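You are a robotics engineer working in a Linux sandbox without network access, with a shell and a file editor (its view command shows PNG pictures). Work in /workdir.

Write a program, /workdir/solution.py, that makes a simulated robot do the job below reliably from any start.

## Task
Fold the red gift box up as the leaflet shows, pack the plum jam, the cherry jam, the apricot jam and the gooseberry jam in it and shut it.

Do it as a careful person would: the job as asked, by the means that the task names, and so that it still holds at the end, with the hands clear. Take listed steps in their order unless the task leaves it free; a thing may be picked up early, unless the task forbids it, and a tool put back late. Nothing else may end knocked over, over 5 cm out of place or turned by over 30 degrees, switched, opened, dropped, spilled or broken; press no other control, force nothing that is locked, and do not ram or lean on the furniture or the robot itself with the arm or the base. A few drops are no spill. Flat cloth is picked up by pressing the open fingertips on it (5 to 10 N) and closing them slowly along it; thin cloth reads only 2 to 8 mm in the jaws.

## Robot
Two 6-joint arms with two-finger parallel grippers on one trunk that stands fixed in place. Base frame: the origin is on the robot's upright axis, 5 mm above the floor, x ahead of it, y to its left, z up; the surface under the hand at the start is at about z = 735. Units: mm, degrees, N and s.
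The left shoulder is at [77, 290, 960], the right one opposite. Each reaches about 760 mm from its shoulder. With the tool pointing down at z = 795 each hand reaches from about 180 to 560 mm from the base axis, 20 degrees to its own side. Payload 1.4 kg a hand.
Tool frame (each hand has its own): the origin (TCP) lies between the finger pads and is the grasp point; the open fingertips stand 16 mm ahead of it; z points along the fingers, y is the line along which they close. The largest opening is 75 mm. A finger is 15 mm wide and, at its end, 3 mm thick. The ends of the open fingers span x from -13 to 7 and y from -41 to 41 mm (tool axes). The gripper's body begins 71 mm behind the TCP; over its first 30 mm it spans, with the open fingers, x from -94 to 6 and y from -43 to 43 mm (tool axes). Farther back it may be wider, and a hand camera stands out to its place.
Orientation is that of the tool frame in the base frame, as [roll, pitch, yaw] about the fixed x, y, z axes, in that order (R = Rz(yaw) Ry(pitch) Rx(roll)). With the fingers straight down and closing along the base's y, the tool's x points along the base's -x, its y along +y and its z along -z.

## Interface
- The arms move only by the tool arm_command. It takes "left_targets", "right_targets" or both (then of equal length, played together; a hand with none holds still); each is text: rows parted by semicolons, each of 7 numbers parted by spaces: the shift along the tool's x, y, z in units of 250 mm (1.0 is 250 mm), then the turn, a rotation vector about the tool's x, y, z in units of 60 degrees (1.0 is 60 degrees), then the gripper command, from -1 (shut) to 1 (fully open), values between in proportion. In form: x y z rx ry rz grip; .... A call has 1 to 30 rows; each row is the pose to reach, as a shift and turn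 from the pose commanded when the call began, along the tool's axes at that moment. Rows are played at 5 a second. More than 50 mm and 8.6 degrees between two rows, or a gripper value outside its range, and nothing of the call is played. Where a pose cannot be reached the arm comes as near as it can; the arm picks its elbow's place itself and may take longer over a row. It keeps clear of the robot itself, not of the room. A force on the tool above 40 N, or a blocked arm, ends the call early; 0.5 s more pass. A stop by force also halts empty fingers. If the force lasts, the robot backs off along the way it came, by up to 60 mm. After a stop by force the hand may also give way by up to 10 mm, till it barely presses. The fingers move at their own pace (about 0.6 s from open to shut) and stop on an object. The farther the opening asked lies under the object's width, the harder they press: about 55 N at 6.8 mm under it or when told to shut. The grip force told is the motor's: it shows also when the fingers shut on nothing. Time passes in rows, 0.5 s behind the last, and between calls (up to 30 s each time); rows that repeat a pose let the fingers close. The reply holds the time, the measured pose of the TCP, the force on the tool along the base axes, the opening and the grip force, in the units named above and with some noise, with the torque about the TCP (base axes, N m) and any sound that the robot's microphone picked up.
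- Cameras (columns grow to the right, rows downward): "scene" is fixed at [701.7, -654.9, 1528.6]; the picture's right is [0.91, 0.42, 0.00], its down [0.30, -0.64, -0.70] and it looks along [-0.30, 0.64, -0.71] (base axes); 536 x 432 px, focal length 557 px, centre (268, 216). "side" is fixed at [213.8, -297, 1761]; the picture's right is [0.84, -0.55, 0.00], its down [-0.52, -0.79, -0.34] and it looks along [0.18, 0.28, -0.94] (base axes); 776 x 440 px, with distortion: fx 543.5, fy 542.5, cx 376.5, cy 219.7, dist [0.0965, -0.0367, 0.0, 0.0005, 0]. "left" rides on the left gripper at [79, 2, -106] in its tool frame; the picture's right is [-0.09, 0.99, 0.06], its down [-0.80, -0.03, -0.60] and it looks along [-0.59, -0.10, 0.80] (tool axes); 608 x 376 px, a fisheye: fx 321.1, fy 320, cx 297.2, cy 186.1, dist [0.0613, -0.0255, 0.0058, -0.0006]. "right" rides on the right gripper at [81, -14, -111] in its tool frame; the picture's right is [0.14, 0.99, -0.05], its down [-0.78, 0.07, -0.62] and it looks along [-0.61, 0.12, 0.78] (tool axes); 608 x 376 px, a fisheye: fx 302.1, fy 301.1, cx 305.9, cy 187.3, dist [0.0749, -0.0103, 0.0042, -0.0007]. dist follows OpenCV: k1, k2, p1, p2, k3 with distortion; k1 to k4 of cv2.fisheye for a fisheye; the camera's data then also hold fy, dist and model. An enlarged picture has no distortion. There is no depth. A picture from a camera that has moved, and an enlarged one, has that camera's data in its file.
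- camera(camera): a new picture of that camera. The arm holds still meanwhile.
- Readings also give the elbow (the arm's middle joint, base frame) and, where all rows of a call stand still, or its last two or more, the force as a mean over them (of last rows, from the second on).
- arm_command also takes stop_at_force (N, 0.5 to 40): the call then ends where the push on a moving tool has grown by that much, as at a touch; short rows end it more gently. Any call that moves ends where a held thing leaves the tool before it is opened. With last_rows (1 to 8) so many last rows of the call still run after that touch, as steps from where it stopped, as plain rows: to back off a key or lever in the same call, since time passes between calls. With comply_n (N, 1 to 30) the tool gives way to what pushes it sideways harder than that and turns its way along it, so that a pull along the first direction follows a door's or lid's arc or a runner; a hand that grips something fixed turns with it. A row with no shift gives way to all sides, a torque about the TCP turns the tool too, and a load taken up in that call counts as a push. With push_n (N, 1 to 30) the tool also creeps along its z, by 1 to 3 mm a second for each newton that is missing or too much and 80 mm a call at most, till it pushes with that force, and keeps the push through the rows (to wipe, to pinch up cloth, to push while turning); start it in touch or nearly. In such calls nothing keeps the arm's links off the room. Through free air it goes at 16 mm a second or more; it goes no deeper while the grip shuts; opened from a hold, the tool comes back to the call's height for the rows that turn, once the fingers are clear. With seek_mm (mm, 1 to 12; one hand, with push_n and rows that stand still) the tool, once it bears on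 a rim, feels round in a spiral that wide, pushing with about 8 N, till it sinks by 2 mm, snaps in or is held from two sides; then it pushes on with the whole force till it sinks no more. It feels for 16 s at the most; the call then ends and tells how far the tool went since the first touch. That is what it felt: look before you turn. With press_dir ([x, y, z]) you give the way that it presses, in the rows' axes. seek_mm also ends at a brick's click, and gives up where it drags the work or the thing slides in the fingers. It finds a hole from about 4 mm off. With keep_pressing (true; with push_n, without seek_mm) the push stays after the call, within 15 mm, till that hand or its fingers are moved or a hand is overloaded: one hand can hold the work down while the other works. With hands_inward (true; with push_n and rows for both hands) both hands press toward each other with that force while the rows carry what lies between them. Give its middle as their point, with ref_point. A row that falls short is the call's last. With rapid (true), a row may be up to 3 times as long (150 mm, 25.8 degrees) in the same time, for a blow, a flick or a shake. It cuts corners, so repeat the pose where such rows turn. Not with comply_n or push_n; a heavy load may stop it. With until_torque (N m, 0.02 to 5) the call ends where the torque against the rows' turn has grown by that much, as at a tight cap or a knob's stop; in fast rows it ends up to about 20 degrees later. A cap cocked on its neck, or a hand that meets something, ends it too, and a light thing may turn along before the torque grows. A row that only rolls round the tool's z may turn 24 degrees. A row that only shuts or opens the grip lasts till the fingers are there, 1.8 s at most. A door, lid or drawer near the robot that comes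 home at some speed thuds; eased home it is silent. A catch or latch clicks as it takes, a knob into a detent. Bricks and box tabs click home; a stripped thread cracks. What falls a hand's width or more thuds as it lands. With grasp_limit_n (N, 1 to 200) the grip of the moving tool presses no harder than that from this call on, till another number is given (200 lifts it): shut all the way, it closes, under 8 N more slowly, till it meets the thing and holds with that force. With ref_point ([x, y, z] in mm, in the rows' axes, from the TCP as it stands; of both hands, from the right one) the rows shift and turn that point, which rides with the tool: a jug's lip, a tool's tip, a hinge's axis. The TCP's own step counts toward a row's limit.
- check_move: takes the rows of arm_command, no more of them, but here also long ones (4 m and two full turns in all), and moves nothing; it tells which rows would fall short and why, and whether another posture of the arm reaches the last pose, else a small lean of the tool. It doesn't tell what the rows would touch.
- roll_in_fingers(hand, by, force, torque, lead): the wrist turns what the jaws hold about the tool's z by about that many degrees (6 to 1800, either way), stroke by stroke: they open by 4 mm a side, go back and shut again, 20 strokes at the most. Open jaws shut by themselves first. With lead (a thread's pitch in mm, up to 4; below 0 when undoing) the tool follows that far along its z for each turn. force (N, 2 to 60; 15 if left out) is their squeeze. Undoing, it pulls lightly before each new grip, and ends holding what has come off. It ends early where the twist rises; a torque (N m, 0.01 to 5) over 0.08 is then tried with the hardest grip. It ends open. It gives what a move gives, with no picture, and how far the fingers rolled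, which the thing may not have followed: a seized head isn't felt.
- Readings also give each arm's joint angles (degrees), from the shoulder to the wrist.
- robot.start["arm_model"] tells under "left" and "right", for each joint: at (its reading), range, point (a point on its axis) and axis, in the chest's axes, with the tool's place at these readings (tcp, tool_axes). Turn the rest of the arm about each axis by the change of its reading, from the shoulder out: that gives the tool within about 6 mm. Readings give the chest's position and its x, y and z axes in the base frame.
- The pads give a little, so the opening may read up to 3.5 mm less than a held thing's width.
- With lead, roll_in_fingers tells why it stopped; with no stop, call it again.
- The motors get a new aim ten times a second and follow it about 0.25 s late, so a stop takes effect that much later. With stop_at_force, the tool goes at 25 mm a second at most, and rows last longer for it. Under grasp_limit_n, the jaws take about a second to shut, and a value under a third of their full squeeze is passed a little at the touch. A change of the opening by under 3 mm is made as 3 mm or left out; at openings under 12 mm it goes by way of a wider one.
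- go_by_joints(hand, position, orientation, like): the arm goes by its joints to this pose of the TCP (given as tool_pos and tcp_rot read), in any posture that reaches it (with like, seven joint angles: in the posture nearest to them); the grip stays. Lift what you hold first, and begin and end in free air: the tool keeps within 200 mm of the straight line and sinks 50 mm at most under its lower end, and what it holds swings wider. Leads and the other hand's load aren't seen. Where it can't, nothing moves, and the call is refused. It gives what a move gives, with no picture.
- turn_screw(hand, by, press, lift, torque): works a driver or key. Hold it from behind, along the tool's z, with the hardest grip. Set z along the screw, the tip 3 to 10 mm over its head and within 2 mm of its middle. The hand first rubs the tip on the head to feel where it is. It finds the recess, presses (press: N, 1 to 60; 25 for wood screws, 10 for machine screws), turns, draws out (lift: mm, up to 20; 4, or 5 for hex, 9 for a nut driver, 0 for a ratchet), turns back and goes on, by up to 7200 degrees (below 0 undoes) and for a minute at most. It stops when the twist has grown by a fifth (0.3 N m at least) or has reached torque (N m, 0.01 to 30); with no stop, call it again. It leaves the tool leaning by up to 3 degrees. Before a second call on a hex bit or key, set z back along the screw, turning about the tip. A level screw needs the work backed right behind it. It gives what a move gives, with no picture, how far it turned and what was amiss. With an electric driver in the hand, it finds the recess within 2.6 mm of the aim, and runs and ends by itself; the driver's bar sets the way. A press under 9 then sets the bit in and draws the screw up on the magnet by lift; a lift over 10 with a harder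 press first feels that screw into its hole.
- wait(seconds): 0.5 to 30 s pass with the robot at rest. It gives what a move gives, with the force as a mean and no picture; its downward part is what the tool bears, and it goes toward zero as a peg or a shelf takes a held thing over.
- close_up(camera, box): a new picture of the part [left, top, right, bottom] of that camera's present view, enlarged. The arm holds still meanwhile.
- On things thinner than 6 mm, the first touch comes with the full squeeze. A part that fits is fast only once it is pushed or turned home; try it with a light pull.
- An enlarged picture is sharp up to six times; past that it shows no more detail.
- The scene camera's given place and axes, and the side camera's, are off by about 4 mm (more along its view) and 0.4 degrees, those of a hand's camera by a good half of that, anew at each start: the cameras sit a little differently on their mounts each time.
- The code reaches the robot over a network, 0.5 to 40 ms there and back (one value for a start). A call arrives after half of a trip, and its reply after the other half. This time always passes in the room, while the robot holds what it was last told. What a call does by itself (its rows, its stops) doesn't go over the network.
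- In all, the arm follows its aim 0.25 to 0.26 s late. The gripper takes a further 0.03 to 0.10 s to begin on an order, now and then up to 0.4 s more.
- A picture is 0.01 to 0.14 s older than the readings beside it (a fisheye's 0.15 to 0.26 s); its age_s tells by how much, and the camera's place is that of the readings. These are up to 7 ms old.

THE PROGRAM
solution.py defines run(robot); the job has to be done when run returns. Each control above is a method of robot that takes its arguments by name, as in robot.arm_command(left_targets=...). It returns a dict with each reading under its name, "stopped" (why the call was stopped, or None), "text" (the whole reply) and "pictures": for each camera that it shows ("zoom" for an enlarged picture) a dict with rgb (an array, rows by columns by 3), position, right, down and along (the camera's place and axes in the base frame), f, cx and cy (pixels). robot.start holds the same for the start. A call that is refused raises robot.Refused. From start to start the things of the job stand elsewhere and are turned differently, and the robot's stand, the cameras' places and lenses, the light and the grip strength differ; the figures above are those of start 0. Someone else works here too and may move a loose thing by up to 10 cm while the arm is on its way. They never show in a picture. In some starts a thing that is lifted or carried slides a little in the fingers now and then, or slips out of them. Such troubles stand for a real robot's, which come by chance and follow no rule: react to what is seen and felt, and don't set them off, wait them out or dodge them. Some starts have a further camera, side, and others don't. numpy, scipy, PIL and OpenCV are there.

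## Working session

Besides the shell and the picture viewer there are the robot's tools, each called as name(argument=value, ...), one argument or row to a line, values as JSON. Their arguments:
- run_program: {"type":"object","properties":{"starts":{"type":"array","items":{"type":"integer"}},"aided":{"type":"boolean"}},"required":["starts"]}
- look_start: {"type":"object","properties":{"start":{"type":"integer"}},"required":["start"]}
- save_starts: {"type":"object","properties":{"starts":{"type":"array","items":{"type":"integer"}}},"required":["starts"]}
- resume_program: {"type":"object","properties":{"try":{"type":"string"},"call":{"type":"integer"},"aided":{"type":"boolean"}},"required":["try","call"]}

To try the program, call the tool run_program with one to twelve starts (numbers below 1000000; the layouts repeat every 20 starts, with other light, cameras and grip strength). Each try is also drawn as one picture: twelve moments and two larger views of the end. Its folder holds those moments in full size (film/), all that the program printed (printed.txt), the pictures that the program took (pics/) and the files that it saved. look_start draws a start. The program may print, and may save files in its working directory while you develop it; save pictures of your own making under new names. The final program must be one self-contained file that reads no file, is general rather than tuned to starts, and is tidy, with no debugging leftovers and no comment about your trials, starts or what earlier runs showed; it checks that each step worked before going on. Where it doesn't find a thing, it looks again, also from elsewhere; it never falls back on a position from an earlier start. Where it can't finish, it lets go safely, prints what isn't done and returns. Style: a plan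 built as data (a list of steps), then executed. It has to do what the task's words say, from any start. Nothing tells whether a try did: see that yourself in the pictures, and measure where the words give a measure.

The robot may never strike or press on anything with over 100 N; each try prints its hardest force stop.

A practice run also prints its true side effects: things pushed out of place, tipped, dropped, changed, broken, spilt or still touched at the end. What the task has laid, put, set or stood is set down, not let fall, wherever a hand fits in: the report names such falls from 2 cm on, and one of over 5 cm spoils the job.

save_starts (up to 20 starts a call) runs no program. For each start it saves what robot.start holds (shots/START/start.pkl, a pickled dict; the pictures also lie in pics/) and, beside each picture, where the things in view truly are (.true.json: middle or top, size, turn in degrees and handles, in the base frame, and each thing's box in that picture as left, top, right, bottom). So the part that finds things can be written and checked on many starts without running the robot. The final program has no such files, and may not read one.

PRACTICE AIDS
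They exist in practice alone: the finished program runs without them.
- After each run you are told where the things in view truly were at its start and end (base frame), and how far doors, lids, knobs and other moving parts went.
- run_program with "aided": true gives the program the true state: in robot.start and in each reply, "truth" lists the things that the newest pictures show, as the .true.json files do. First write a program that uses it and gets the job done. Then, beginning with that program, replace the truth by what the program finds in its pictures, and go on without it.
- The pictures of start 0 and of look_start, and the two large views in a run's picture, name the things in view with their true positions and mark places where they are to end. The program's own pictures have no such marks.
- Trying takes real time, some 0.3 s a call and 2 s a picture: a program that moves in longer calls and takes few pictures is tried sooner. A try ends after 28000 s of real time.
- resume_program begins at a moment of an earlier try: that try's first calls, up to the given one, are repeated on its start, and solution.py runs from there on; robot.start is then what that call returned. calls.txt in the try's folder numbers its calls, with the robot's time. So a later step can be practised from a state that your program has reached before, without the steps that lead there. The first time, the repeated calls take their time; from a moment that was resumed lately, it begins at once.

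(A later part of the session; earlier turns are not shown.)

```bash
cd /workdir && cat src/a_geom.py
```

```text
"""Fold the gift box up, pack the four jams in it and shut it.

Lengths are in mm, angles in degrees and forces in N. The box frame has its origin in the
middle of the box's floor; u points to the left side, v to the front wall and z up.
"""
import itertools
import re
from collections import namedtuple
from contextlib import suppress

import cv2
import numpy as np
from scipy.ndimage import map_coordinates
from scipy.spatial import ConvexHull
from scipy.spatial.transform import Rotation

# ---------------------------------------------------------------- geometry

X, Y, Z = np.eye(3)
NONE = np.zeros(3)
DOWN = np.diag([-1.0, 1.0, -1.0])
HANDS = ("left", "right")


def sind(angle):
    return np.sin(np.radians(angle))


def cosd(angle):
    return np.cos(np.radians(angle))


def atan2d(y, x):
    return np.degrees(np.arctan2(y, x))


def wrap(angle):
    return (angle + 180) % 360 - 180


def norm(vectors):
    return np.linalg.norm(vectors, axis=-1)


def unit(vectors):
    return vectors / (norm(vectors)[..., None] + 1e-12)


def turn(axis, angle):
    return cv2.Rodrigues(np.asarray(axis, float) * np.radians(angle))[0]


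def rotvec(rotation):
    return Rotation.from_matrix(rotation).as_rotvec(degrees=True)


def pointing(yaw, tilt=0, toward=0):
    """A tool that points down, its camera looking along `yaw`, its fingers tilted `toward`."""
    return turn([sind(toward), -cosd(toward), 0], tilt) @ turn(Z, yaw) @ DOWN


def closing(along):
    """A tool that points down and closes along a level direction."""
    return np.column_stack([np.cross(Z, along), along, -Z])


def leaning(toward, angle):
    """The turn that leans the body of an upright tool toward a level direction."""
    return turn(np.cross(Z, toward), angle)


def twist(axis, point):
    """The motion of one degree about a line, as (shift of the origin, turn)."""
    return np.radians(np.r_[np.cross(point, axis), axis])


def free_moves(axes, point):
    return [np.r_[axis, NONE] for axis in axes.T] + [twist(axis, point) for axis in axes.T]


class Camera:
    """The lens and the place of the camera that took a picture."""

    def __init__(self, picture):
        self.place = np.array(picture["position"], float)
        self.axes = np.array([picture["right"], picture["down"], picture["along"]], float).T
        self.focal = np.array([picture["f"], picture.get("fy", picture["f"])], float)
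        self.centre = np.array([picture["cx"], picture["cy"]], float) - 0.5
        self.dist = None if picture.get("dist") is None else np.array(picture["dist"], float)
        self.fisheye = picture.get("model") == "fisheye"
        self.size = np.array(picture["rgb"].shape[1::-1])

    def project(self, points):
        x, y, z = np.moveaxis((np.asarray(points) - self.place) @ self.axes, -1, 0)
        if self.fisheye:
            radius = np.hypot(x, y) + 1e-9
            angle = np.minimum(np.arctan2(radius, z), 1.5)
            scale = angle * np.polyval(np.r_[self.dist[::-1], 1], angle**2) / radius
            a, b = x * scale, y * scale
        else:
            a, b = x / np.maximum(z, 1), y / np.maximum(z, 1)
            if self.dist is not None:
                k1, k2, p1, p2, k3 = self.dist
                r2 = np.minimum(a * a + b * b, 1)
                scale = 1 + r2 * (k1 + r2 * (k2 + r2 * k3))
                a, b = (a * scale + 2 * p1 * a * b + p2 * (r2 + 2 * a * a),
                        b * scale + p1 * (r2 + 2 * b * b) + 2 * p2 * a * b)
        return np.stack([a, b], -1) * self.focal + self.centre

    def rays(self, pixels):
        flat = ((np.asarray(pixels, float) - self.centre) / self.focal).reshape(-1, 1, 2)
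        if self.dist is not None:
            undistort = cv2.fisheye.undistortPoints if self.fisheye else cv2.undistortPoints
            flat = undistort(flat, np.eye(3), self.dist)
        rays = unit(np.c_[flat[:, 0], np.ones(len(flat))]) @ self.axes.T
        return rays.reshape(np.shape(pixels)[:-1] + (3,))


# ---------------------------------------------------------------- the arms

SHELF = np.array([[-160.0, -425, 800], [160, 425, 860]])  # the slab that carries both arms
MAST = np.array([[-20.0, 0, z, 45] for z in range(880, 1700, 50)])
JOINTS = [0, 1, 3, 4, 5, 6]
STIFFNESS = np.array([80, 80, 80, 10, 10, 10.0])  # N m per radian
FRICTION_LAG = np.array([0.27, 0.28, 0.28, 0.62, 0.72, 0.72])
LOAD_LAG = np.array([0.095, 0.095, 0.095, 0.25, 0.25, 0.25])  # per N m on the motor
UPPER_ARM, FOREARM, WRIST_DROP = 264.0, np.array([245.0, 0, 60]), 74.0
WRIST = np.array([-44.0, 0, -166.3])  # where the last two axes meet, in the tool frame
LINK_MASS = np.array([1.2, 0.85, 0.46, 0.35, 0.7])
TIP = np.array([0, 0, 16.0])
OPEN = 75.0
# Balls (x, y, z, radius) that cover a finger, the gripper's body and the wrist motor.
FINGER_BALLS = np.array([[1, 1, 11, 5], [-3, 2, 0, 7], [-9, 3, -12, 10], [-3, 9, -28, 11],
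                         [-28, 5, -32, 11], [-6, 16, -48, 15], [-62, 10, -52, 14]], float)
BODY_BALLS = np.array([[-14, 30, -72, 22], [-14, -30, -72, 22], [-80, 32, -70, 22],
                       [-80, -32, -70, 22], [-44, 0, -112, 36], [40, 0, -112, 12],
                       [89, 0, -116, 22], [-40, 0, -174, 38]], float)
MOTOR_BALLS = np.array([[68, 0, 0, 35], [64, 0, 26, 34], [10, 0, 68, 48]], float)
FINGER_HULL = np.array([[7, 0, 16], [-4, 0, 16], [7, 2, 16], [7, 8, -10], [7, 29, -48], [7, 29, -60],
                        [7, 0, -60], [-45, 0, -30], [-97, 0, -48], [-97, 29, -52]], float)
FINGER_PLANES = [ConvexHull(part).equations for part in (
    [[7, 0, 16], [-4, 0, 16], [7, 3, 16], [-4, 2, 16], [7, 0, -10], [7, 8, -10], [-27, 0, -10], [-27, 6, -10]],
    [[7, 0, -10], [7, 8, -10], [-27, 0, -10], [-27, 6, -10], [7, 0, -30], [7, 19, -30], [-45, 0, -30], [-45, 12, -30]],
    [[7, 0, -30], [7, 19, -30], [-45, 0, -30], [-45, 12, -30], *itertools.product((7, -97), (0, 29), (-48, -90))])]

Frames = namedtuple("Frames", "tcp tool axes points wrist")


class Arm:
    """The kinematics of one arm; joint angles are taken as for the left one."""

    def __init__(self, hand, start):
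        model = start["arm_model"][hand]
        self.hand = hand
        self.foot = np.r_[model["point"][0][:2], start["chest position"][2]]
        sign = 1 if hand == "left" else -1
        self.signs = np.array([sign, 1, 1, 1, sign, sign])
        limits = np.array([self.angles(ends) for ends in np.array(model["range"]).T])
        self.low, self.high = limits.min(0), limits.max(0)

    def angles(self, reading):
        middle = np.array([0, 0, 90, 90, 90, 0.0])
        return (np.asarray(reading, float)[JOINTS] - middle) * self.signs

    def forward(self, q):
        swing = turn(Z, -q[0])
        upper, fore, wrist = (swing @ turn(Y, pitch) for pitch in np.cumsum(q[1:4]))
        shoulder = self.foot + 20 * swing[:, 0]
        elbow = shoulder + UPPER_ARM * upper[:, 2]
        knuckle = elbow + fore @ FOREARM
        centre = knuckle - WRIST_DROP * wrist[:, 2]
        tool = wrist @ turn(X, q[4]) @ turn(Z, q[5]) @ DOWN
        across = swing[:, 1]
        axes = np.array([-Z, across, across, across, wrist[:, 0], -tool[:, 2]])
        points = np.array([self.foot, shoulder, elbow, knuckle, centre, centre])
        return Frames(centre - tool @ WRIST, tool, axes, points, wrist)

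    def inverse(self, tcp, tool):
        """Joint angles for a pose; they lie outside the limits where it can't be reached."""
        centre = tcp + tool @ WRIST - self.foot
        swing = atan2d(centre[1], centre[0])
        m = turn(Z, -swing) @ tool @ DOWN
        pitch = atan2d(m[0, 2], m[2, 2])
        out = np.hypot(*centre[:2]) - 20 + WRIST_DROP * sind(pitch)
        up = centre[2] + WRIST_DROP * cosd(pitch)
        span, fore = np.hypot(out, up), norm(FOREARM)
        lift, bend = np.degrees(np.arccos(np.clip(
            [(UPPER_ARM**2 + span**2 - fore**2) / (2 * UPPER_ARM * span),
             (span**2 - UPPER_ARM**2 - fore**2) / (2 * UPPER_ARM * fore)], -1, 1)))
        shoulder = atan2d(out, up) - lift
        elbow = bend - atan2d(FOREARM[0], FOREARM[2])
        return np.array([-swing, shoulder, elbow, pitch - shoulder - elbow,
                         np.degrees(np.arcsin(-m[1, 2])), atan2d(m[1, 0], m[1, 1])])

    def rows(self, start, end):
        """The fewest even steps between two postures of which each fits into a row."""
        for count in itertools.count(int(abs(end - start).max() / 9) + 1):
            postures = np.linspace(start, end, count + 1)
            frames = [self.forward(q) for q in postures]
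            if all(norm(b.tcp - a.tcp) < 40 and norm(rotvec(b.tool @ a.tool.T)) < 8
                   for a, b in zip(frames, frames[1:])):
                return postures[1:]

    def slack(self, q):
        """How far the joints stay from their limits and from a stretched elbow."""
        return min(np.min(q - self.low), np.min(self.high - q), q[2] + 62)

    def weight_torque(self, q):
        frames = self.forward(q)
        _, shoulder, elbow, knuckle, centre, _ = frames.points
        masses = np.array([(shoulder + elbow) / 2, (elbow + knuckle) / 2, centre + 60 * frames.wrist[:, 0],
                           centre, centre + frames.tool @ [10, 0, 75]])
        first = [0, 0, 1, 2, 3, 4]
        arms = [LINK_MASS[k:] @ (masses[k:] - point) for k, point in zip(first, frames.points)]
        return np.sum(np.cross(arms, -0.00981 * Z) * frames.axes, 1)

    def levers(self, q, at=TIP):
        """Rows that turn a force at a point of the tool into joint torques (N m)."""
        frames = self.forward(q)
        return np.cross(frames.axes, frames.tcp + frames.tool @ at - frames.points) / 1000


def arm_balls(frames, gap):
    """Balls that cover an arm; those of the fingers come first."""
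    finger = FINGER_BALLS + [0, gap / 2, 0, 0]
    hand = np.vstack([finger, finger * [1, -1, 1, 1], BODY_BALLS])
    _, shoulder, elbow, knuckle, centre, _ = frames.points
    links = np.vstack([np.linspace(knuckle, elbow, 6)[1:], np.linspace(elbow, shoulder, 6)[1:]])
    return np.vstack([np.c_[hand[:, :3] @ frames.tool.T + frames.tcp, hand[:, 3]],
                      np.c_[MOTOR_BALLS[:, :3] @ frames.wrist.T + centre, MOTOR_BALLS[:, 3]],
                      np.c_[links, [42, 44, 50, 62, 55, 48, 48, 48, 48, 55]]])


def gap_between(balls, others):
    if not len(others):
        return np.inf
    return np.min(norm(balls[:, None, :3] - others[:, :3]) - balls[:, None, 3] - others[:, 3])


def gap_to_shelf(balls):
    outside = np.maximum(SHELF[0] - balls[:, :3], balls[:, :3] - SHELF[1])
    return np.min(norm(np.maximum(outside, 0)) + np.minimum(outside.max(1), 0) - balls[:, 3])


# ---------------------------------------------------------------- the box

HALF_CARD = 1.5
# A panel hinges on its parent along the line through `pivot`; flat, it reaches out along `out`.
Panel = namedtuple("Panel", "parent pivot out outline")


def mirrored(half):
    return half + [(-u, v) for u, v in reversed(half)]


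def make_panels():
    panels = {
        "floor": Panel(None, NONE, X, mirrored([(91.5, -76.6), (91.5, 76.5)])),
        "front": Panel("floor", 76.5 * Y, Y, mirrored([(93.2, 76.5), (93.2, 127.6)])),
        "top": Panel("front", 127.6 * Y, Y, mirrored([(89.2, 127.6), (89.2, 134.2)])),
        "inner": Panel("top", 134.2 * Y, Y, mirrored([(89, 134.2), (86, 183.8), (67, 183.8), (65, 186.7),
                                                      (35, 186.7), (33, 183.8)])),
        "back": Panel("floor", -76.6 * Y, -Y, mirrored([(91.7, -127.8), (91.7, -76.6)])),
        "lid": Panel("back", -127.8 * Y, -Y, mirrored([(88, -270.7), (88, -127.8)])),
        "flap": Panel("lid", -270.7 * Y, -Y, mirrored([(70.5, -314.3), (82.3, -270.7)])),
    }
    side = [(91.5, -74), (142.8, -74), (142.8, 74), (91.5, 74)]
    ear = [(95, 73.2), (141, 73.2), (141, 114), (131, 132.7), (95, 132.7)]
    wing = [(87, -264.8), (129.7, -248.7), (129.7, -181.5), (118.5, -160), (112, -150), (104, -141.5),
            (94, -135.7), (87, -134.5)]
    for name, s in (("left", 1), ("right", -1)):
        def placed(outline, t=1):
            return [(s * u, t * v) for u, v in outline][::s * t]
        panels[f"{name} side"] = Panel("floor", 91.5 * s * X, s * X, placed(side))
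        panels[f"{name} front ear"] = Panel(f"{name} side", 73.2 * Y, Y, placed(ear))
        panels[f"{name} back ear"] = Panel(f"{name} side", -73.2 * Y, -Y, placed(ear, -1))
        panels[f"{name} wing"] = Panel("lid", 87 * s * X, s * X, placed(wing))
    return panels


def rim_points(panel, spacing=4.0):
    """Points along a flat panel's outline, with the outward direction at each."""
    corners = np.c_[panel.outline, np.zeros(len(panel.outline))]
    points, outward = [], []
    for a, b in zip(corners, np.roll(corners, -1, 0)):
        count = int(norm(b - a) / spacing)
        points += [a + (b - a) * (k + 0.5) / count for k in range(count)]
        outward += [np.cross(unit(b - a), Z)] * count
    return np.array(points), np.array(outward)


def face_points(panel, spacing=12.0):
    outline = np.array(panel.outline, np.float32)
    grid = itertools.product(*(np.linspace(a + 3, b - 3, max(1, round((b - a) / spacing)))
                               for a, b in zip(outline.min(0), outline.max(0))))
    return np.array([(u, v, 0) for u, v in grid if cv2.pointPolygonTest(outline, (u, v), True) > 2])


PANELS = make_panels()
HINGES = list(PANELS)[1:]
RIMS = {name: rim_points(panel) for name, panel in PANELS.items()}
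FACES = {name: face_points(panel) for name, panel in PANELS.items()}


def lineage(name):
    """The hinges between the floor and a panel."""
    return [] if name == "floor" else lineage(PANELS[name].parent) + [name]


class Box:
    """The box at one place with its hinges at given angles."""

    def __init__(self, place, yaw, angles):
        self.place, self.yaw, self.angles = np.array(place, float), float(yaw), dict(angles)
        self.axes = turn(Z, yaw)
        self.frames = {"floor": (self.axes, self.place)}
        for name in HINGES:
            panel = PANELS[name]
            axes, origin = self.frames[panel.parent]
            bent = axes @ turn((panel.out[1], -panel.out[0], 0), self.angles[name])
            self.frames[name] = (bent, origin + (axes - bent) @ panel.pivot)

    def bent(self, angles):
        return Box(self.place, self.yaw, {**self.angles, **angles})

    def at(self, u, v, z):
        return self.place + self.axes @ [u, v, z]

    def local(self, points):
        return (points - self.place) @ self.axes

    def on(self, name, flat):
        """Where points of the flat blank lie now."""
        axes, origin = self.frames[name]
        return np.asarray(flat, float) @ axes.T + origin

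    def hinge(self, name):
        panel = PANELS[name]
        return self.frames[name][0] @ np.cross(panel.out, Z), self.on(name, panel.pivot)

    def cloud(self, names=PANELS):
        return np.vstack([self.on(name, FACES[name]) for name in names])

    def standing(self, names=PANELS):
        points = self.cloud(["floor", *names])
        return points[points[:, 2] > self.place[2] + 5]
```

```bash
cd /workdir && cat src/c_motion.py
```

```text
# ---------------------------------------------------------------- moving

def other(hand):
    return HANDS[hand == "left"]


class Trouble(Exception):
    """A step didn't go as planned."""


class NoRoom(Trouble):
    """An arm can't get where it is needed."""


class Aim(namedtuple("Aim", "point tool gap finger force", defaults=(0, 0, NONE))):
    """Where a fingertip (finger -1 or 1; 0 is between both) is to be, and how hard it pushes."""

    @property
    def offset(self):
        return TIP + Y * self.finger * self.gap / 2

    @property
    def tcp(self):
        return self.point - self.tool @ self.offset

    def but(self, **changes):
        return self._replace(**changes)

    def by(self, finger):
        return self.but(finger=finger, point=self.tcp + self.tool @ self.but(finger=finger).offset)

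    def shifted(self, shift):
        return self.but(point=self.point + shift, force=NONE)

    def backed(self, distance):
        return self.shifted(-distance * self.tool[:, 2])

    def gap_to(self, points):
        """How far the fingers stay from some points."""
        local = (points - self.tcp) @ self.tool
        local[:, 1] = abs(local[:, 1]) - self.gap / 2
        return min((local @ planes[:, :3].T + planes[:, 3]).max(1).min(initial=99) for planes in FINGER_PLANES)

    def steps_to(self, end, stride):
        start = self.by(end.finger)
        spin = rotvec(end.tool @ start.tool.T)
        count = max(norm(end.point - start.point) / stride, norm(spin) / min(stride, 6),
                    norm(end.force - start.force) / 5, abs(end.gap - start.gap) / 15, 1)
        return [Aim(start.point + f * (end.point - start.point), turn(spin, f) @ start.tool,
                    start.gap + f * (end.gap - start.gap), end.finger, start.force + f * (end.force - start.force))
                for f in np.linspace(0, 1, int(np.ceil(count)) + 1)[1:]]


class Hand:
    """What one hand was last told."""

    def __init__(self, arm, start):
        self.told = arm.angles(start[arm.hand + "_joint angles"])
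        frames = arm.forward(self.told)
        self.aim = Aim(frames.tcp + frames.tool @ TIP, frames.tool, OPEN)
        self.drift = np.zeros(6)
        self.known = False


class Rig:
    """The robot, moved in true coordinates with its errors, friction and softness made up for."""

    def __init__(self, robot):
        self.robot, self.reading = robot, dict(robot.start)
        self.fixed = {name: picture for name, picture in robot.start["pictures"].items() if name not in HANDS}
        self.arms = {hand: Arm(hand, robot.start) for hand in HANDS}
        self.hands = {hand: Hand(self.arms[hand], robot.start) for hand in HANDS}
        self.world = World(self.arms, table=739)
        self.obstacles = np.zeros((0, 4))
        self.carrying = None

    def call(self, control, **arguments):
        reply = getattr(self.robot, control)(**arguments)
        self.reading.update(reply)
        return reply

    def wait(self, seconds):
        self.call("wait", seconds=seconds)

    def joints(self, hand):
        return self.arms[hand].angles(self.reading[hand + "_joint angles"])

    def gap(self, hand):
        return max(0.0, float(self.reading[hand + "_finger_gap"]))

    def where(self, hand, finger=0):
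        frames = self.world.frames(hand, self.joints(hand))
        return Aim(frames.tcp + frames.tool @ TIP, frames.tool, self.gap(hand)).by(finger)

    def solve(self, hand, aim):
        return self.world.joints_for(hand, aim.tcp, aim.tool)

    def balls(self, hand, q, gap):
        return arm_balls(self.world.frames(hand, q), gap)

    def mate_balls(self, hand, aim=None):
        mate = other(hand)
        q, gap = (self.joints(mate), self.gap(mate)) if aim is None else (self.solve(mate, aim), aim.gap)
        return arm_balls(self.arms[mate].forward(q), gap)

    def allowance(self, hand, q, gap, mate):
        """How far a posture is from being refused; a degree short of a joint's limit counts as 2 mm."""
        balls = arm_balls(self.arms[hand].forward(q), gap)
        return min(2 * self.arms[hand].slack(q) - 4, gap_to_shelf(balls) - 16,
                   gap_between(balls, mate) - 10, gap_between(balls, MAST))

    def room_at(self, hand, q, gap, mate):
        balls = self.balls(hand, q, gap)
        body = balls[2 * len(FINGER_BALLS):]
        return min(self.allowance(hand, q, gap, mate), gap_to_shelf(balls) - 6,
                   gap_between(balls, self.obstacles), np.min(body[:, 2] - body[:, 3]) - self.world.mean[2])

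    def room(self, hand, aims, beside=None):
        """The least spare room at some aims, with the other hand where it is or `beside`."""
        least, mate = np.inf, self.mate_balls(hand, beside)
        for aim in aims:
            q = self.solve(hand, aim)
            least = min(least, self.room_at(hand, q, aim.gap, mate))
            if aim.force.any():
                least = min(least, q[2] + 48, self.allowance(hand, q + self.give(hand, q, aim), aim.gap, mate))
            if least < -15:
                break
        return least

    def give(self, hand, q, aim):
        """How far the joints have to be told beyond a posture for the hand to push as aimed."""
        return np.degrees(self.arms[hand].levers(q, aim.offset) @ aim.force / STIFFNESS)

    def lag(self, hand, q, aim):
        arm = self.arms[hand]
        return FRICTION_LAG + LOAD_LAG * abs(arm.levers(q, aim.offset) @ aim.force - arm.weight_torque(q))

    def play(self, hand, postures, **options):
        """Run the arm through (joint angles, opening) pairs, a row each unless they lie too far apart."""
        arm, state = self.arms[hand], self.hands[hand]
        postures = [(np.clip(q, arm.low + 0.5, arm.high - 0.5), gap) for q, gap in postures]
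        while postures:
            starts = [state.told] + [q for q, _ in postures]
            postures = [(step, gap) for start, (q, gap) in zip(starts, postures) for step in arm.rows(start, q)]
            origin, rows = arm.forward(state.told), []
            for q, gap in postures[:30]:
                frames = arm.forward(q)
                row = np.r_[(frames.tcp - origin.tcp) @ origin.tool / 250, rotvec(origin.tool.T @ frames.tool) / 60,
                            np.clip(2 * gap / OPEN - 1, -1, 1)]
                rows.append(" ".join(f"{value:.6f}" for value in row))
            try:
                reply = self.call("arm_command", **{hand + "_targets": "; ".join(rows)}, **options)
                stop = reply["stopped"] or "out of reach" * ("out of reach" in reply["text"])
            except self.robot.Refused as refusal:
                state.aim = self.where(hand)
                raise Trouble(f"a move was refused: {refusal}") from refusal
            state.told, played = q, len(rows)
            if "left the tool" in stop and not self.carrying:  # only card that slid between the jaws
                self.regain(hand)
                self.regain(other(hand), self.hands[other(hand)].told)
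                played = int(re.search(r"row (\d+)|$", stop)[1] or 1)
            elif stop:
                for name, each in self.hands.items():
                    each.told, each.aim, each.known = self.joints(name), self.where(name), False
                raise Trouble(f"the {hand} arm stopped: {stop}")
            postures = postures[played:]

    def posture(self, hand, aim, before):
        """What to tell the joints for an aim, and where they should then be."""
        state, q = self.hands[hand], self.solve(hand, aim)
        state.drift = np.clip(state.drift + (q - before) / 0.15, -1, 1)
        return q + self.lag(hand, q, aim) * state.drift + self.give(hand, q, aim), q

    def move(self, hand, *aims, stride=15, rest=1, jaws=None, **options):
        """Go straight through the aims; `jaws` is an opening to ask for in place of theirs."""
        state, rows = self.hands[hand], []
        q = self.solve(hand, state.aim)
        for aim in aims:
            for step in state.aim.steps_to(aim, stride):
                told, q = self.posture(hand, step, q)
                rows.append((told, step.gap if jaws is None else jaws))
            state.aim = aim
        self.play(hand, rows + rows[-1:] * rest, **options)

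    def settle(self, hand, ways=np.eye(3), within=1.8, jaws=None):
        """Ease out what friction and swing have left of the last move, along the ways that matter."""
        state = self.hands[hand]
        for _ in range(4):
            now, goal = self.joints(hand), self.solve(hand, state.aim)
            if norm(np.atleast_2d(ways) @ (self.where(hand).tcp - state.aim.tcp)) < within:
                break
            off = abs(goal - now) > 0.4 * FRICTION_LAG
            state.drift = np.where(off, np.sign(goal - now), state.drift / 2)
            lag = self.lag(hand, goal, state.aim) * state.drift
            ramp = np.linspace(now + 0.8 * lag, np.where(off, goal + 1.15 * lag, now + lag), 3)
            self.play(hand, [(q, state.aim.gap if jaws is None else jaws) for q in ramp])

    def free_way(self, hand, postures, gap):
        """The least spare room along a way through postures, the card included."""
        card = np.c_[self.world.box.cloud(), np.full(sum(map(len, FACES.values())), 6)]
        way = np.vstack([np.linspace(a, b, int(abs(a - b).max() / 8) + 3)[1:] for a, b in zip(postures, postures[1:])])
        mate = self.mate_balls(hand)
        return min(min(self.room_at(hand, q, gap, mate), gap_between(self.balls(hand, q, gap), card)) for q in way[:-1])

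    def travel(self, hand, aim, **options):
        """Go through free air to an aim, by a detour if the direct way is blocked."""
        state = self.hands[hand]
        if not state.known:
            self.regain(hand)
        start, end, gap = self.solve(hand, state.aim), self.solve(hand, aim), max(aim.gap, state.aim.gap)
        lifts = [np.array([side, -lift, lift / 4, 0, 0, 0]) for side in (0, -15 * self.arms[hand].signs[0])
                 for lift in (8, 16, 28)]
        ways = [[start, end]] + [[start, start + lift, end + lift, end] for lift in lifts]
        ways += [[start, start + lift, self.solve(hand, self.parked(hand)), end + lift, end] for lift in lifts[:2]]
        rated = []
        for way in ways:
            rated.append((self.free_way(hand, way, gap), way))
            if rated[-1][0] > 6:
                break
        room, way = max(rated, key=lambda pair: pair[0])
        if room < -6:
            raise NoRoom(f"no free way for the {hand} arm")
        jaws = options.pop("jaws", aim.gap)
        state.aim = aim
        told, _ = self.posture(hand, aim, way[-2])
        self.play(hand, [(q, jaws) for q in way[1:-1] + [told] * 2], **options)

    def regain(self, hand, then=None):
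        """A stop leaves the commanded pose unknown; give one outright, and go on to a posture."""
        state, arm = self.hands[hand], self.arms[hand]
        state.told, state.known = self.joints(hand), False
        q = np.clip(state.told, arm.low + 3, arm.high - 3)
        frames = arm.forward(q)
        angles = Rotation.from_matrix(frames.tool).as_euler("xyz", degrees=True)
        with suppress(self.robot.Refused):
            self.call("go_by_joints", hand=hand, position=frames.tcp.tolist(), orientation=angles.tolist())
            state.told, state.known = q, True
        if then is not None:
            self.play(hand, [(step, state.aim.gap) for step in np.linspace(state.told, then, 5)[1:]])

    def parked(self, hand):
        side = self.arms[hand].signs[0]
        return Aim(np.array([300, 440 * side, 950.0]), pointing(25 * side, 10, 25 * side))

    def park(self, *hands):
        for hand in hands:
            if norm(self.hands[hand].aim.point - self.parked(hand).point) > 1 or not self.hands[hand].known:
                self.travel(hand, self.parked(hand))

    def bearing(self, hand, point):
        reach = point - self.arms[hand].foot
        return atan2d(reach[1], reach[0])

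    def snap(self, source, around=None):
        """A new view; of a fixed camera, the part that holds the given points."""
        if around is None:
            picture = self.call("camera", camera=source)["pictures"][source]
        else:
            camera = Camera(self.fixed[source])
            pixels = camera.project(around)
            half = np.max(np.ptp(pixels, axis=0) / camera.size) * camera.size / 2 + 28
            middle = np.clip((pixels.min(0) + pixels.max(0)) / 2, 20, camera.size - 20)
            part = np.clip([middle - half, middle + half], 0, camera.size).ravel()
            picture = self.call("close_up", camera=source, box=[int(edge) for edge in part])["pictures"]["zoom"]
        return View(source, picture, {hand: self.joints(hand) for hand in HANDS}, {hand: self.gap(hand) for hand in HANDS})

    def peer(self, hand, target, yaw, tilt, toward, height):
        """Take a hand camera's picture of a target; the angles count from the arm's own bearing."""
        bearing = self.bearing(hand, target)
        for lean, share in itertools.product((0, 10, 20, 30), (1, 0.7, 0.3)):
            tool = (turn([sind(bearing), -cosd(bearing), 0], lean)
                    @ pointing(bearing + share * yaw, tilt, bearing + share * toward))
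            aim = Aim(target - tool @ [-25, 0, height], tool)
            if self.room(hand, [aim]) > 5:
                self.travel(hand, aim)
                self.wait(1)
                return self.snap(hand)
        raise NoRoom(f"the {hand} camera can't be brought into view")
```

```bash
cd /workdir && cat src/e_fold.py dev/harness.py
```

```text
# ---------------------------------------------------------------- folding

WALL = 51.3
SPAN = 69.0  # between the pinning fingertip and the edge that the other one pinches
PIN, SQUEEZE = 28.0, 15.0
ROLLS = (-3, -3, 0, 4, 8, 12, 16, 20, 24, 28, 28)

# A way to work on the card: `hand` goes through `aims` while the other hand, if any, rests at `hold`.
Way = namedtuple("Way", "hand aims hold style", defaults=(None, None))


def pins(box, hand, spots, press, gap=0):
    """Aims that press the fingertips on flat card; a shut hand may lean over its side."""
    home = Y if hand == "left" else -Y
    spins = (0,) if gap else (90, -90, 45, -45, 0)
    for (u, v), lean, yaw, spin in itertools.product(spots, (25, 10), (0, 30, -30, 60, -60), spins):
        back = turn(Z, yaw) @ box.axes @ home
        tool = leaning(back, lean) @ turn(Z, spin) @ closing(np.cross(Z, back))
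        yield Aim(box.at(u, v, HALF_CARD + 1), tool, gap, 0, -press * Z)


class Pinch(namedtuple("Pinch", "anchor out finger pitch")):
    """One fingertip pins the card at `anchor`; the other, farther `out`, lifts an edge as the hand rolls."""

    def aim(self, roll, gap=OPEN):
        tool = leaning(-self.out, roll) @ turn(self.out, self.pitch) @ closing(-self.finger * self.out)
        return Aim(self.anchor, tool, gap, self.finger, -PIN * (Z + 0.22 * self.out))


def pinch_ways(anchor, out, rolls, offsets=(0, 25, -25, 50, -50)):
    for pitch, along, hand, finger in itertools.product((0, 10, -10, 20, -20), offsets, HANDS, (1, -1)):
        pinch = Pinch(anchor + along * np.cross(Z, out), out, finger, pitch)
        first = pinch.aim(rolls[0])
        yield Way(hand, [pinch.aim(rolls[-1], 20), first, first.shifted(60 * Z), pinch.aim(rolls[-1])], style=pinch)


def ear_ways(box, name, end):
    """The jaws twist an ear round its crease; at first the inner finger props the side up."""
    s, t = (1 if "left" in name else -1), (1 if "front" in name else -1)
    start = box.angles[name]

    def toward(angle):
        return box.axes @ [-s * sind(angle), t * cosd(angle), 0]

    corner = box.at(s * 94, t * 73.2, 27)
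    # Heading of the pads, opening, and the inner finger's edge that is next to the crease.
    keys = [(heading, gap, corner + back * toward(180) + inset * toward(90))
            for heading, gap, back, inset in ((45, 70, 25, 9), (55, 66, 25, 0), (75, 48, 20, 0), (92, 28, 12, 2))]
    if start > 50:
        keys = [(start, 30, corner + 18 * toward(start) + 15 * toward(start + 90))]
    keys += [(heading, 5, corner + reach * toward(heading) + 2.5 * toward(heading + 90)) for heading, reach in np.linspace((105, 18), (end, 25), 4)]
    keys += [(85, 5, corner + 22 * toward(85) + 2.5 * toward(175))]
    for lean, hand, sign in itertools.product((0, 8, -8, 16), HANDS[::t], (-s, s)):
        aims = []
        for heading, gap, edge in keys:
            x = sign * toward(heading)
            point = edge + (15 + 8 * sign) * toward(heading) - gap / 2 * toward(heading + 90)
            aims.append(Aim(point - 15 * sind(lean) * X, leaning(X, lean) @ closing(np.cross(x, Z)), gap))
        yield Way(hand, aims)


class Folder(Watcher):
    """The robot, folding card."""

    def choose(self, ways, holds=None, spare=()):
        """The first way with ample room, or else the roomiest.

        The fingers keep off the panels to `spare`; `holds` gives the other hand's choices.
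        """
        def room_alone(hand, aims, panels):
            card = self.world.box.standing(panels)
            room = min(aim.gap_to(card) + 3 for aim in aims)
            return room if room <= 0 else min(room, self.room(hand, aims, self.parked(other(hand))))

        most, best, rests = 0, None, {}
        for way in ways:
            mate, alone = other(way.hand), room_alone(way.hand, way.aims, spare)
            if alone <= most:
                continue
            if holds and mate not in rests:
                rests[mate] = [(np.inf if hold is self.hands[mate].aim else
                                room_alone(mate, [hold, hold.shifted(60 * Z)], PANELS), hold) for hold in holds(mate)]
            for room, hold in rests.get(mate, [(alone, None)]):
                if hold and room > most:
                    room = min(room, alone, self.room(way.hand, way.aims[::-1], hold))
                if room > most:
                    most, best = room, way._replace(hold=hold)
                if most > 6:
                    return best
        if not best:
            raise NoRoom("the arms have no room for it")
        return best

    def pin(self, hand, aim):
        self.travel(hand, aim.shifted(70 * Z))
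        self.move(hand, aim.shifted(6 * Z), rest=0)
        self.move(hand, aim.shifted(NONE), aim, stride=4, rest=0)

    def unpin(self, hand):
        aim = self.hands[hand].aim
        self.move(hand, aim.shifted(3 * Z), aim.shifted(70 * Z), rest=0)

    def sweep(self, hand, aims, **options):
        """Push along the aims, leaning in as the hand falls behind; return how many were reached."""
        extra = 0
        for count, aim in enumerate(aims):
            ahead = unit(aim.point - self.hands[hand].aim.by(aim.finger).point)
            self.move(hand, aim.but(force=aim.force + extra * ahead), stride=5, rest=0, **options)
            miss = aim.point - self.where(hand, aim.finger).point
            self.trace(f"{miss @ ahead:.0f}/{extra:.1f}", hand)
            if norm(miss) > 20:
                return count
            extra = np.clip(extra + 0.15 * miss @ ahead, -4, 8)
        return len(aims)

    def pinch(self, way, rolls, done):
        """Roll about the pinned fingertip while the jaws squeeze the edge, until `done(roll, gap)`."""
        hand, pinch = way.hand, way.style
        first = pinch.aim(rolls[0])
        self.park(other(hand))
        self.travel(hand, first.shifted(75 * Z), grasp_limit_n=200)
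        self.move(hand, first.shifted(7 * Z), rest=0)
        self.settle(hand, pinch.out)
        self.move(hand, first.shifted(NONE), first, stride=4, rest=0)
        for roll in rolls:
            self.move(hand, pinch.aim(roll, min(self.gap(hand), SPAN)), rest=0, jaws=0, grasp_limit_n=SQUEEZE)
            self.trace(f"{roll:.0f}f{self.reading[hand + '_finger_force']:.0f}F{norm(self.reading[hand + '_wrist_force']):.0f}", hand)
            if done(roll, self.gap(hand)):
                break

    def let_go(self, hand):
        aim = self.hands[hand].aim.but(gap=OPEN)
        self.move(hand, aim.but(force=aim.force / 2), rest=0, grasp_limit_n=200)
        self.move(hand, aim.shifted(3 * Z), aim.backed(25).shifted(55 * Z), rest=0)

    def raise_side(self, name):
        """Work a side up in strokes, the last so far over that it springs back to upright."""
        for _ in range(7):
            self.look(name)
            box, angle = self.world.box, self.world[name]
            if angle > 81:
                return
            out = box.axes @ PANELS[name].out
            inset = min(SPAN - WALL * cosd(angle) - HALF_CARD * sind(angle), 36)
            way = self.choose(pinch_ways(box.at(0, 0, HALF_CARD) + (91.5 - inset) * out, out, ROLLS))
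            self.pinch(way, ROLLS, lambda roll, gap: gap < 45 and angle < 10)
            if inset > 30:
                self.wait(15)
                self.trace("held", way.hand)
            self.let_go(way.hand)
        raise Trouble(f"the {name} doesn't stay up")

    def fold_ears(self, end):
        t = 1 if end == "front" else -1
        for side in HANDS:
            name = f"{side} {end} ear"
            self.look(name)
            box = self.world.box
            way = self.choose(ear_ways(box, name, 142),
                              lambda hand: pins(box, hand, [(0, -t * v) for v in (130, 160)], 22, 70))
            mate = other(way.hand)
            if side == "left":
                self.park(way.hand)
                self.pin(mate, way.hold)
            self.travel(way.hand, way.aims[0].shifted(55 * Z))
            self.move(way.hand, way.aims[0])
            self.move(way.hand, *way.aims[1:-1], stride=8, rest=0)
            self.wait(10)
            free = way.aims[-1].but(gap=26)
            self.move(way.hand, way.aims[-4], way.aims[-1], free, free.shifted(55 * Z), rest=0)
        self.unpin(mate)

# ---- dev harness
import pickle,time,os
np.set_printoptions(suppress=True,precision=1,linewidth=200)
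TN={'front':'front wall','top':'wall top','inner':'inner wall','back':'back wall','lid':'lid','flap':'lid flap','left wing':'left lid wing','right wing':'right lid wing'}
AB={n:(''.join(w[0] for w in n.split()).upper() if ' ' in n else n) for n in HINGES}
class Spy:
    def __init__(s,robot,n=0):
        s.r=robot; s.start=robot.start; s.Refused=robot.Refused; s.n=n; s.T={}; s.note(robot.start); s.k=0
    def note(s,r):
        for t in r.get('truth',[]): s.T[t['name']]=t
    def __getattr__(s,k):
        f=getattr(s.r,k)
        def g(**kw):
            s.n+=1; r=f(**kw); s.note(r)
            if 'out of reach' in r['text']: print([l for l in r['text'].split('\n') if 'reach' in l][0][-110:])
            for l in r['text'].split('\n'):
                if 'sound' in l or 'click' in l or 'thud' in l: print('  ~',l[:80])
            return r
        return g
    def box(s):
        b=s.T['red gift box']
        return Box(b['centre'],wrap(b['yaw']-180),{n:s.T.get('red gift box '+TN.get(n,n),{'now':0})['now'] for n in HINGES})
def plain(o):
    if isinstance(o,Aim): return ('Aim',tuple(o))
    if isinstance(o,dict): return {k:plain(v) for k,v in o.items()}
    return o
def unplain(o):
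    if isinstance(o,tuple) and len(o)==2 and isinstance(o[0],str) and o[0]=='Aim': return Aim(*o[1])
    if isinstance(o,dict): return {k:unplain(v) for k,v in o.items()}
    return o
def checkpoint(g,name):
    d={k:v for k,v in g.__dict__.items() if k not in('robot','arms','hands','world','views')}
    d['reading']={k:v for k,v in d['reading'].items() if k not in('pictures','truth')}
    pickle.dump(dict(n=g.robot.n,g=plain(d),hands={h:plain(v.__dict__) for h,v in g.hands.items()},mean=g.world.mean,cov=g.world.cov,T=g.robot.T),open(f'ck{g.robot.n}.pkl','wb')); print(f'[ck {g.robot.n} {name}]')
def restore(cls,robot,path):
    if not path: return cls(Spy(robot))
    d=pickle.load(open('/workdir/runs/%s/ck%d.pkl'%path,'rb')); g=cls(Spy(robot,d['n'])); g.__dict__.update(unplain(d['g'])); g.robot.T={**d['T'],**g.robot.T}
    for h in HANDS: g.hands[h].__dict__.update(unplain(d['hands'][h]))
    g.world.mean,g.world.cov=d['mean'].copy(),d['cov']; return g
def show(g,tag,h=None,end='\n'):
    s=g.robot
    if not s.T: return
    b=s.box(); old=s.__dict__.get('old',{}); tl=s.T['red gift box']['tilt']
    new={'box':'%d,%d,%d'%(b.place[0],b.place[1],b.yaw)+(' tilt%d'%tl if tl else ''),**{AB[n]:'%d'%round(v) for n,v in b.angles.items()}}; s.old=new
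    t=' '.join(f'{k}={v}' for k,v in new.items() if old.get(k,'0')!=v)
    if h: a=g.where(h,g.hands[h].aim.finger); t+=' %s(%d,%d,%d g%d)'%(h[0],*b.local(a.point).round(),round(a.gap))
    print(tag,t,end=end)
def cheat(g,names=HINGES,pose=True):
    b=g.robot.box(); w=g.world
    if pose:
        for i,v in((0,b.place[0]),(1,b.place[1]),(3,b.yaw)): w.forget(i,v+g.__dict__.get('bias',np.zeros(4))[i],1)
    for n in names: w.forget(w.slot[n],b.angles[n],.5)
def shoot(g,src,around=None):
    v=g.snap(src,around); cv2.imwrite('s%02d.png'%g.robot.k,v.picture['rgb'][...,::-1]); g.robot.k+=1
def dumpviews(vs,name,**kw):
    pickle.dump(dict(views=[(v.source,v.picture,v.joints,v.gaps) for v in vs],**kw),open(name+'.pkl','wb'))
class J(globals().get('Job') or globals().get('Packer') or Folder):
    def trace(s,tag,h=None): show(s,'%s:'%(round(tag) if not isinstance(tag,str) else tag),h,end='|')
    def look(s,*a,**k): cheat(s); show(s,'\nlook')
```

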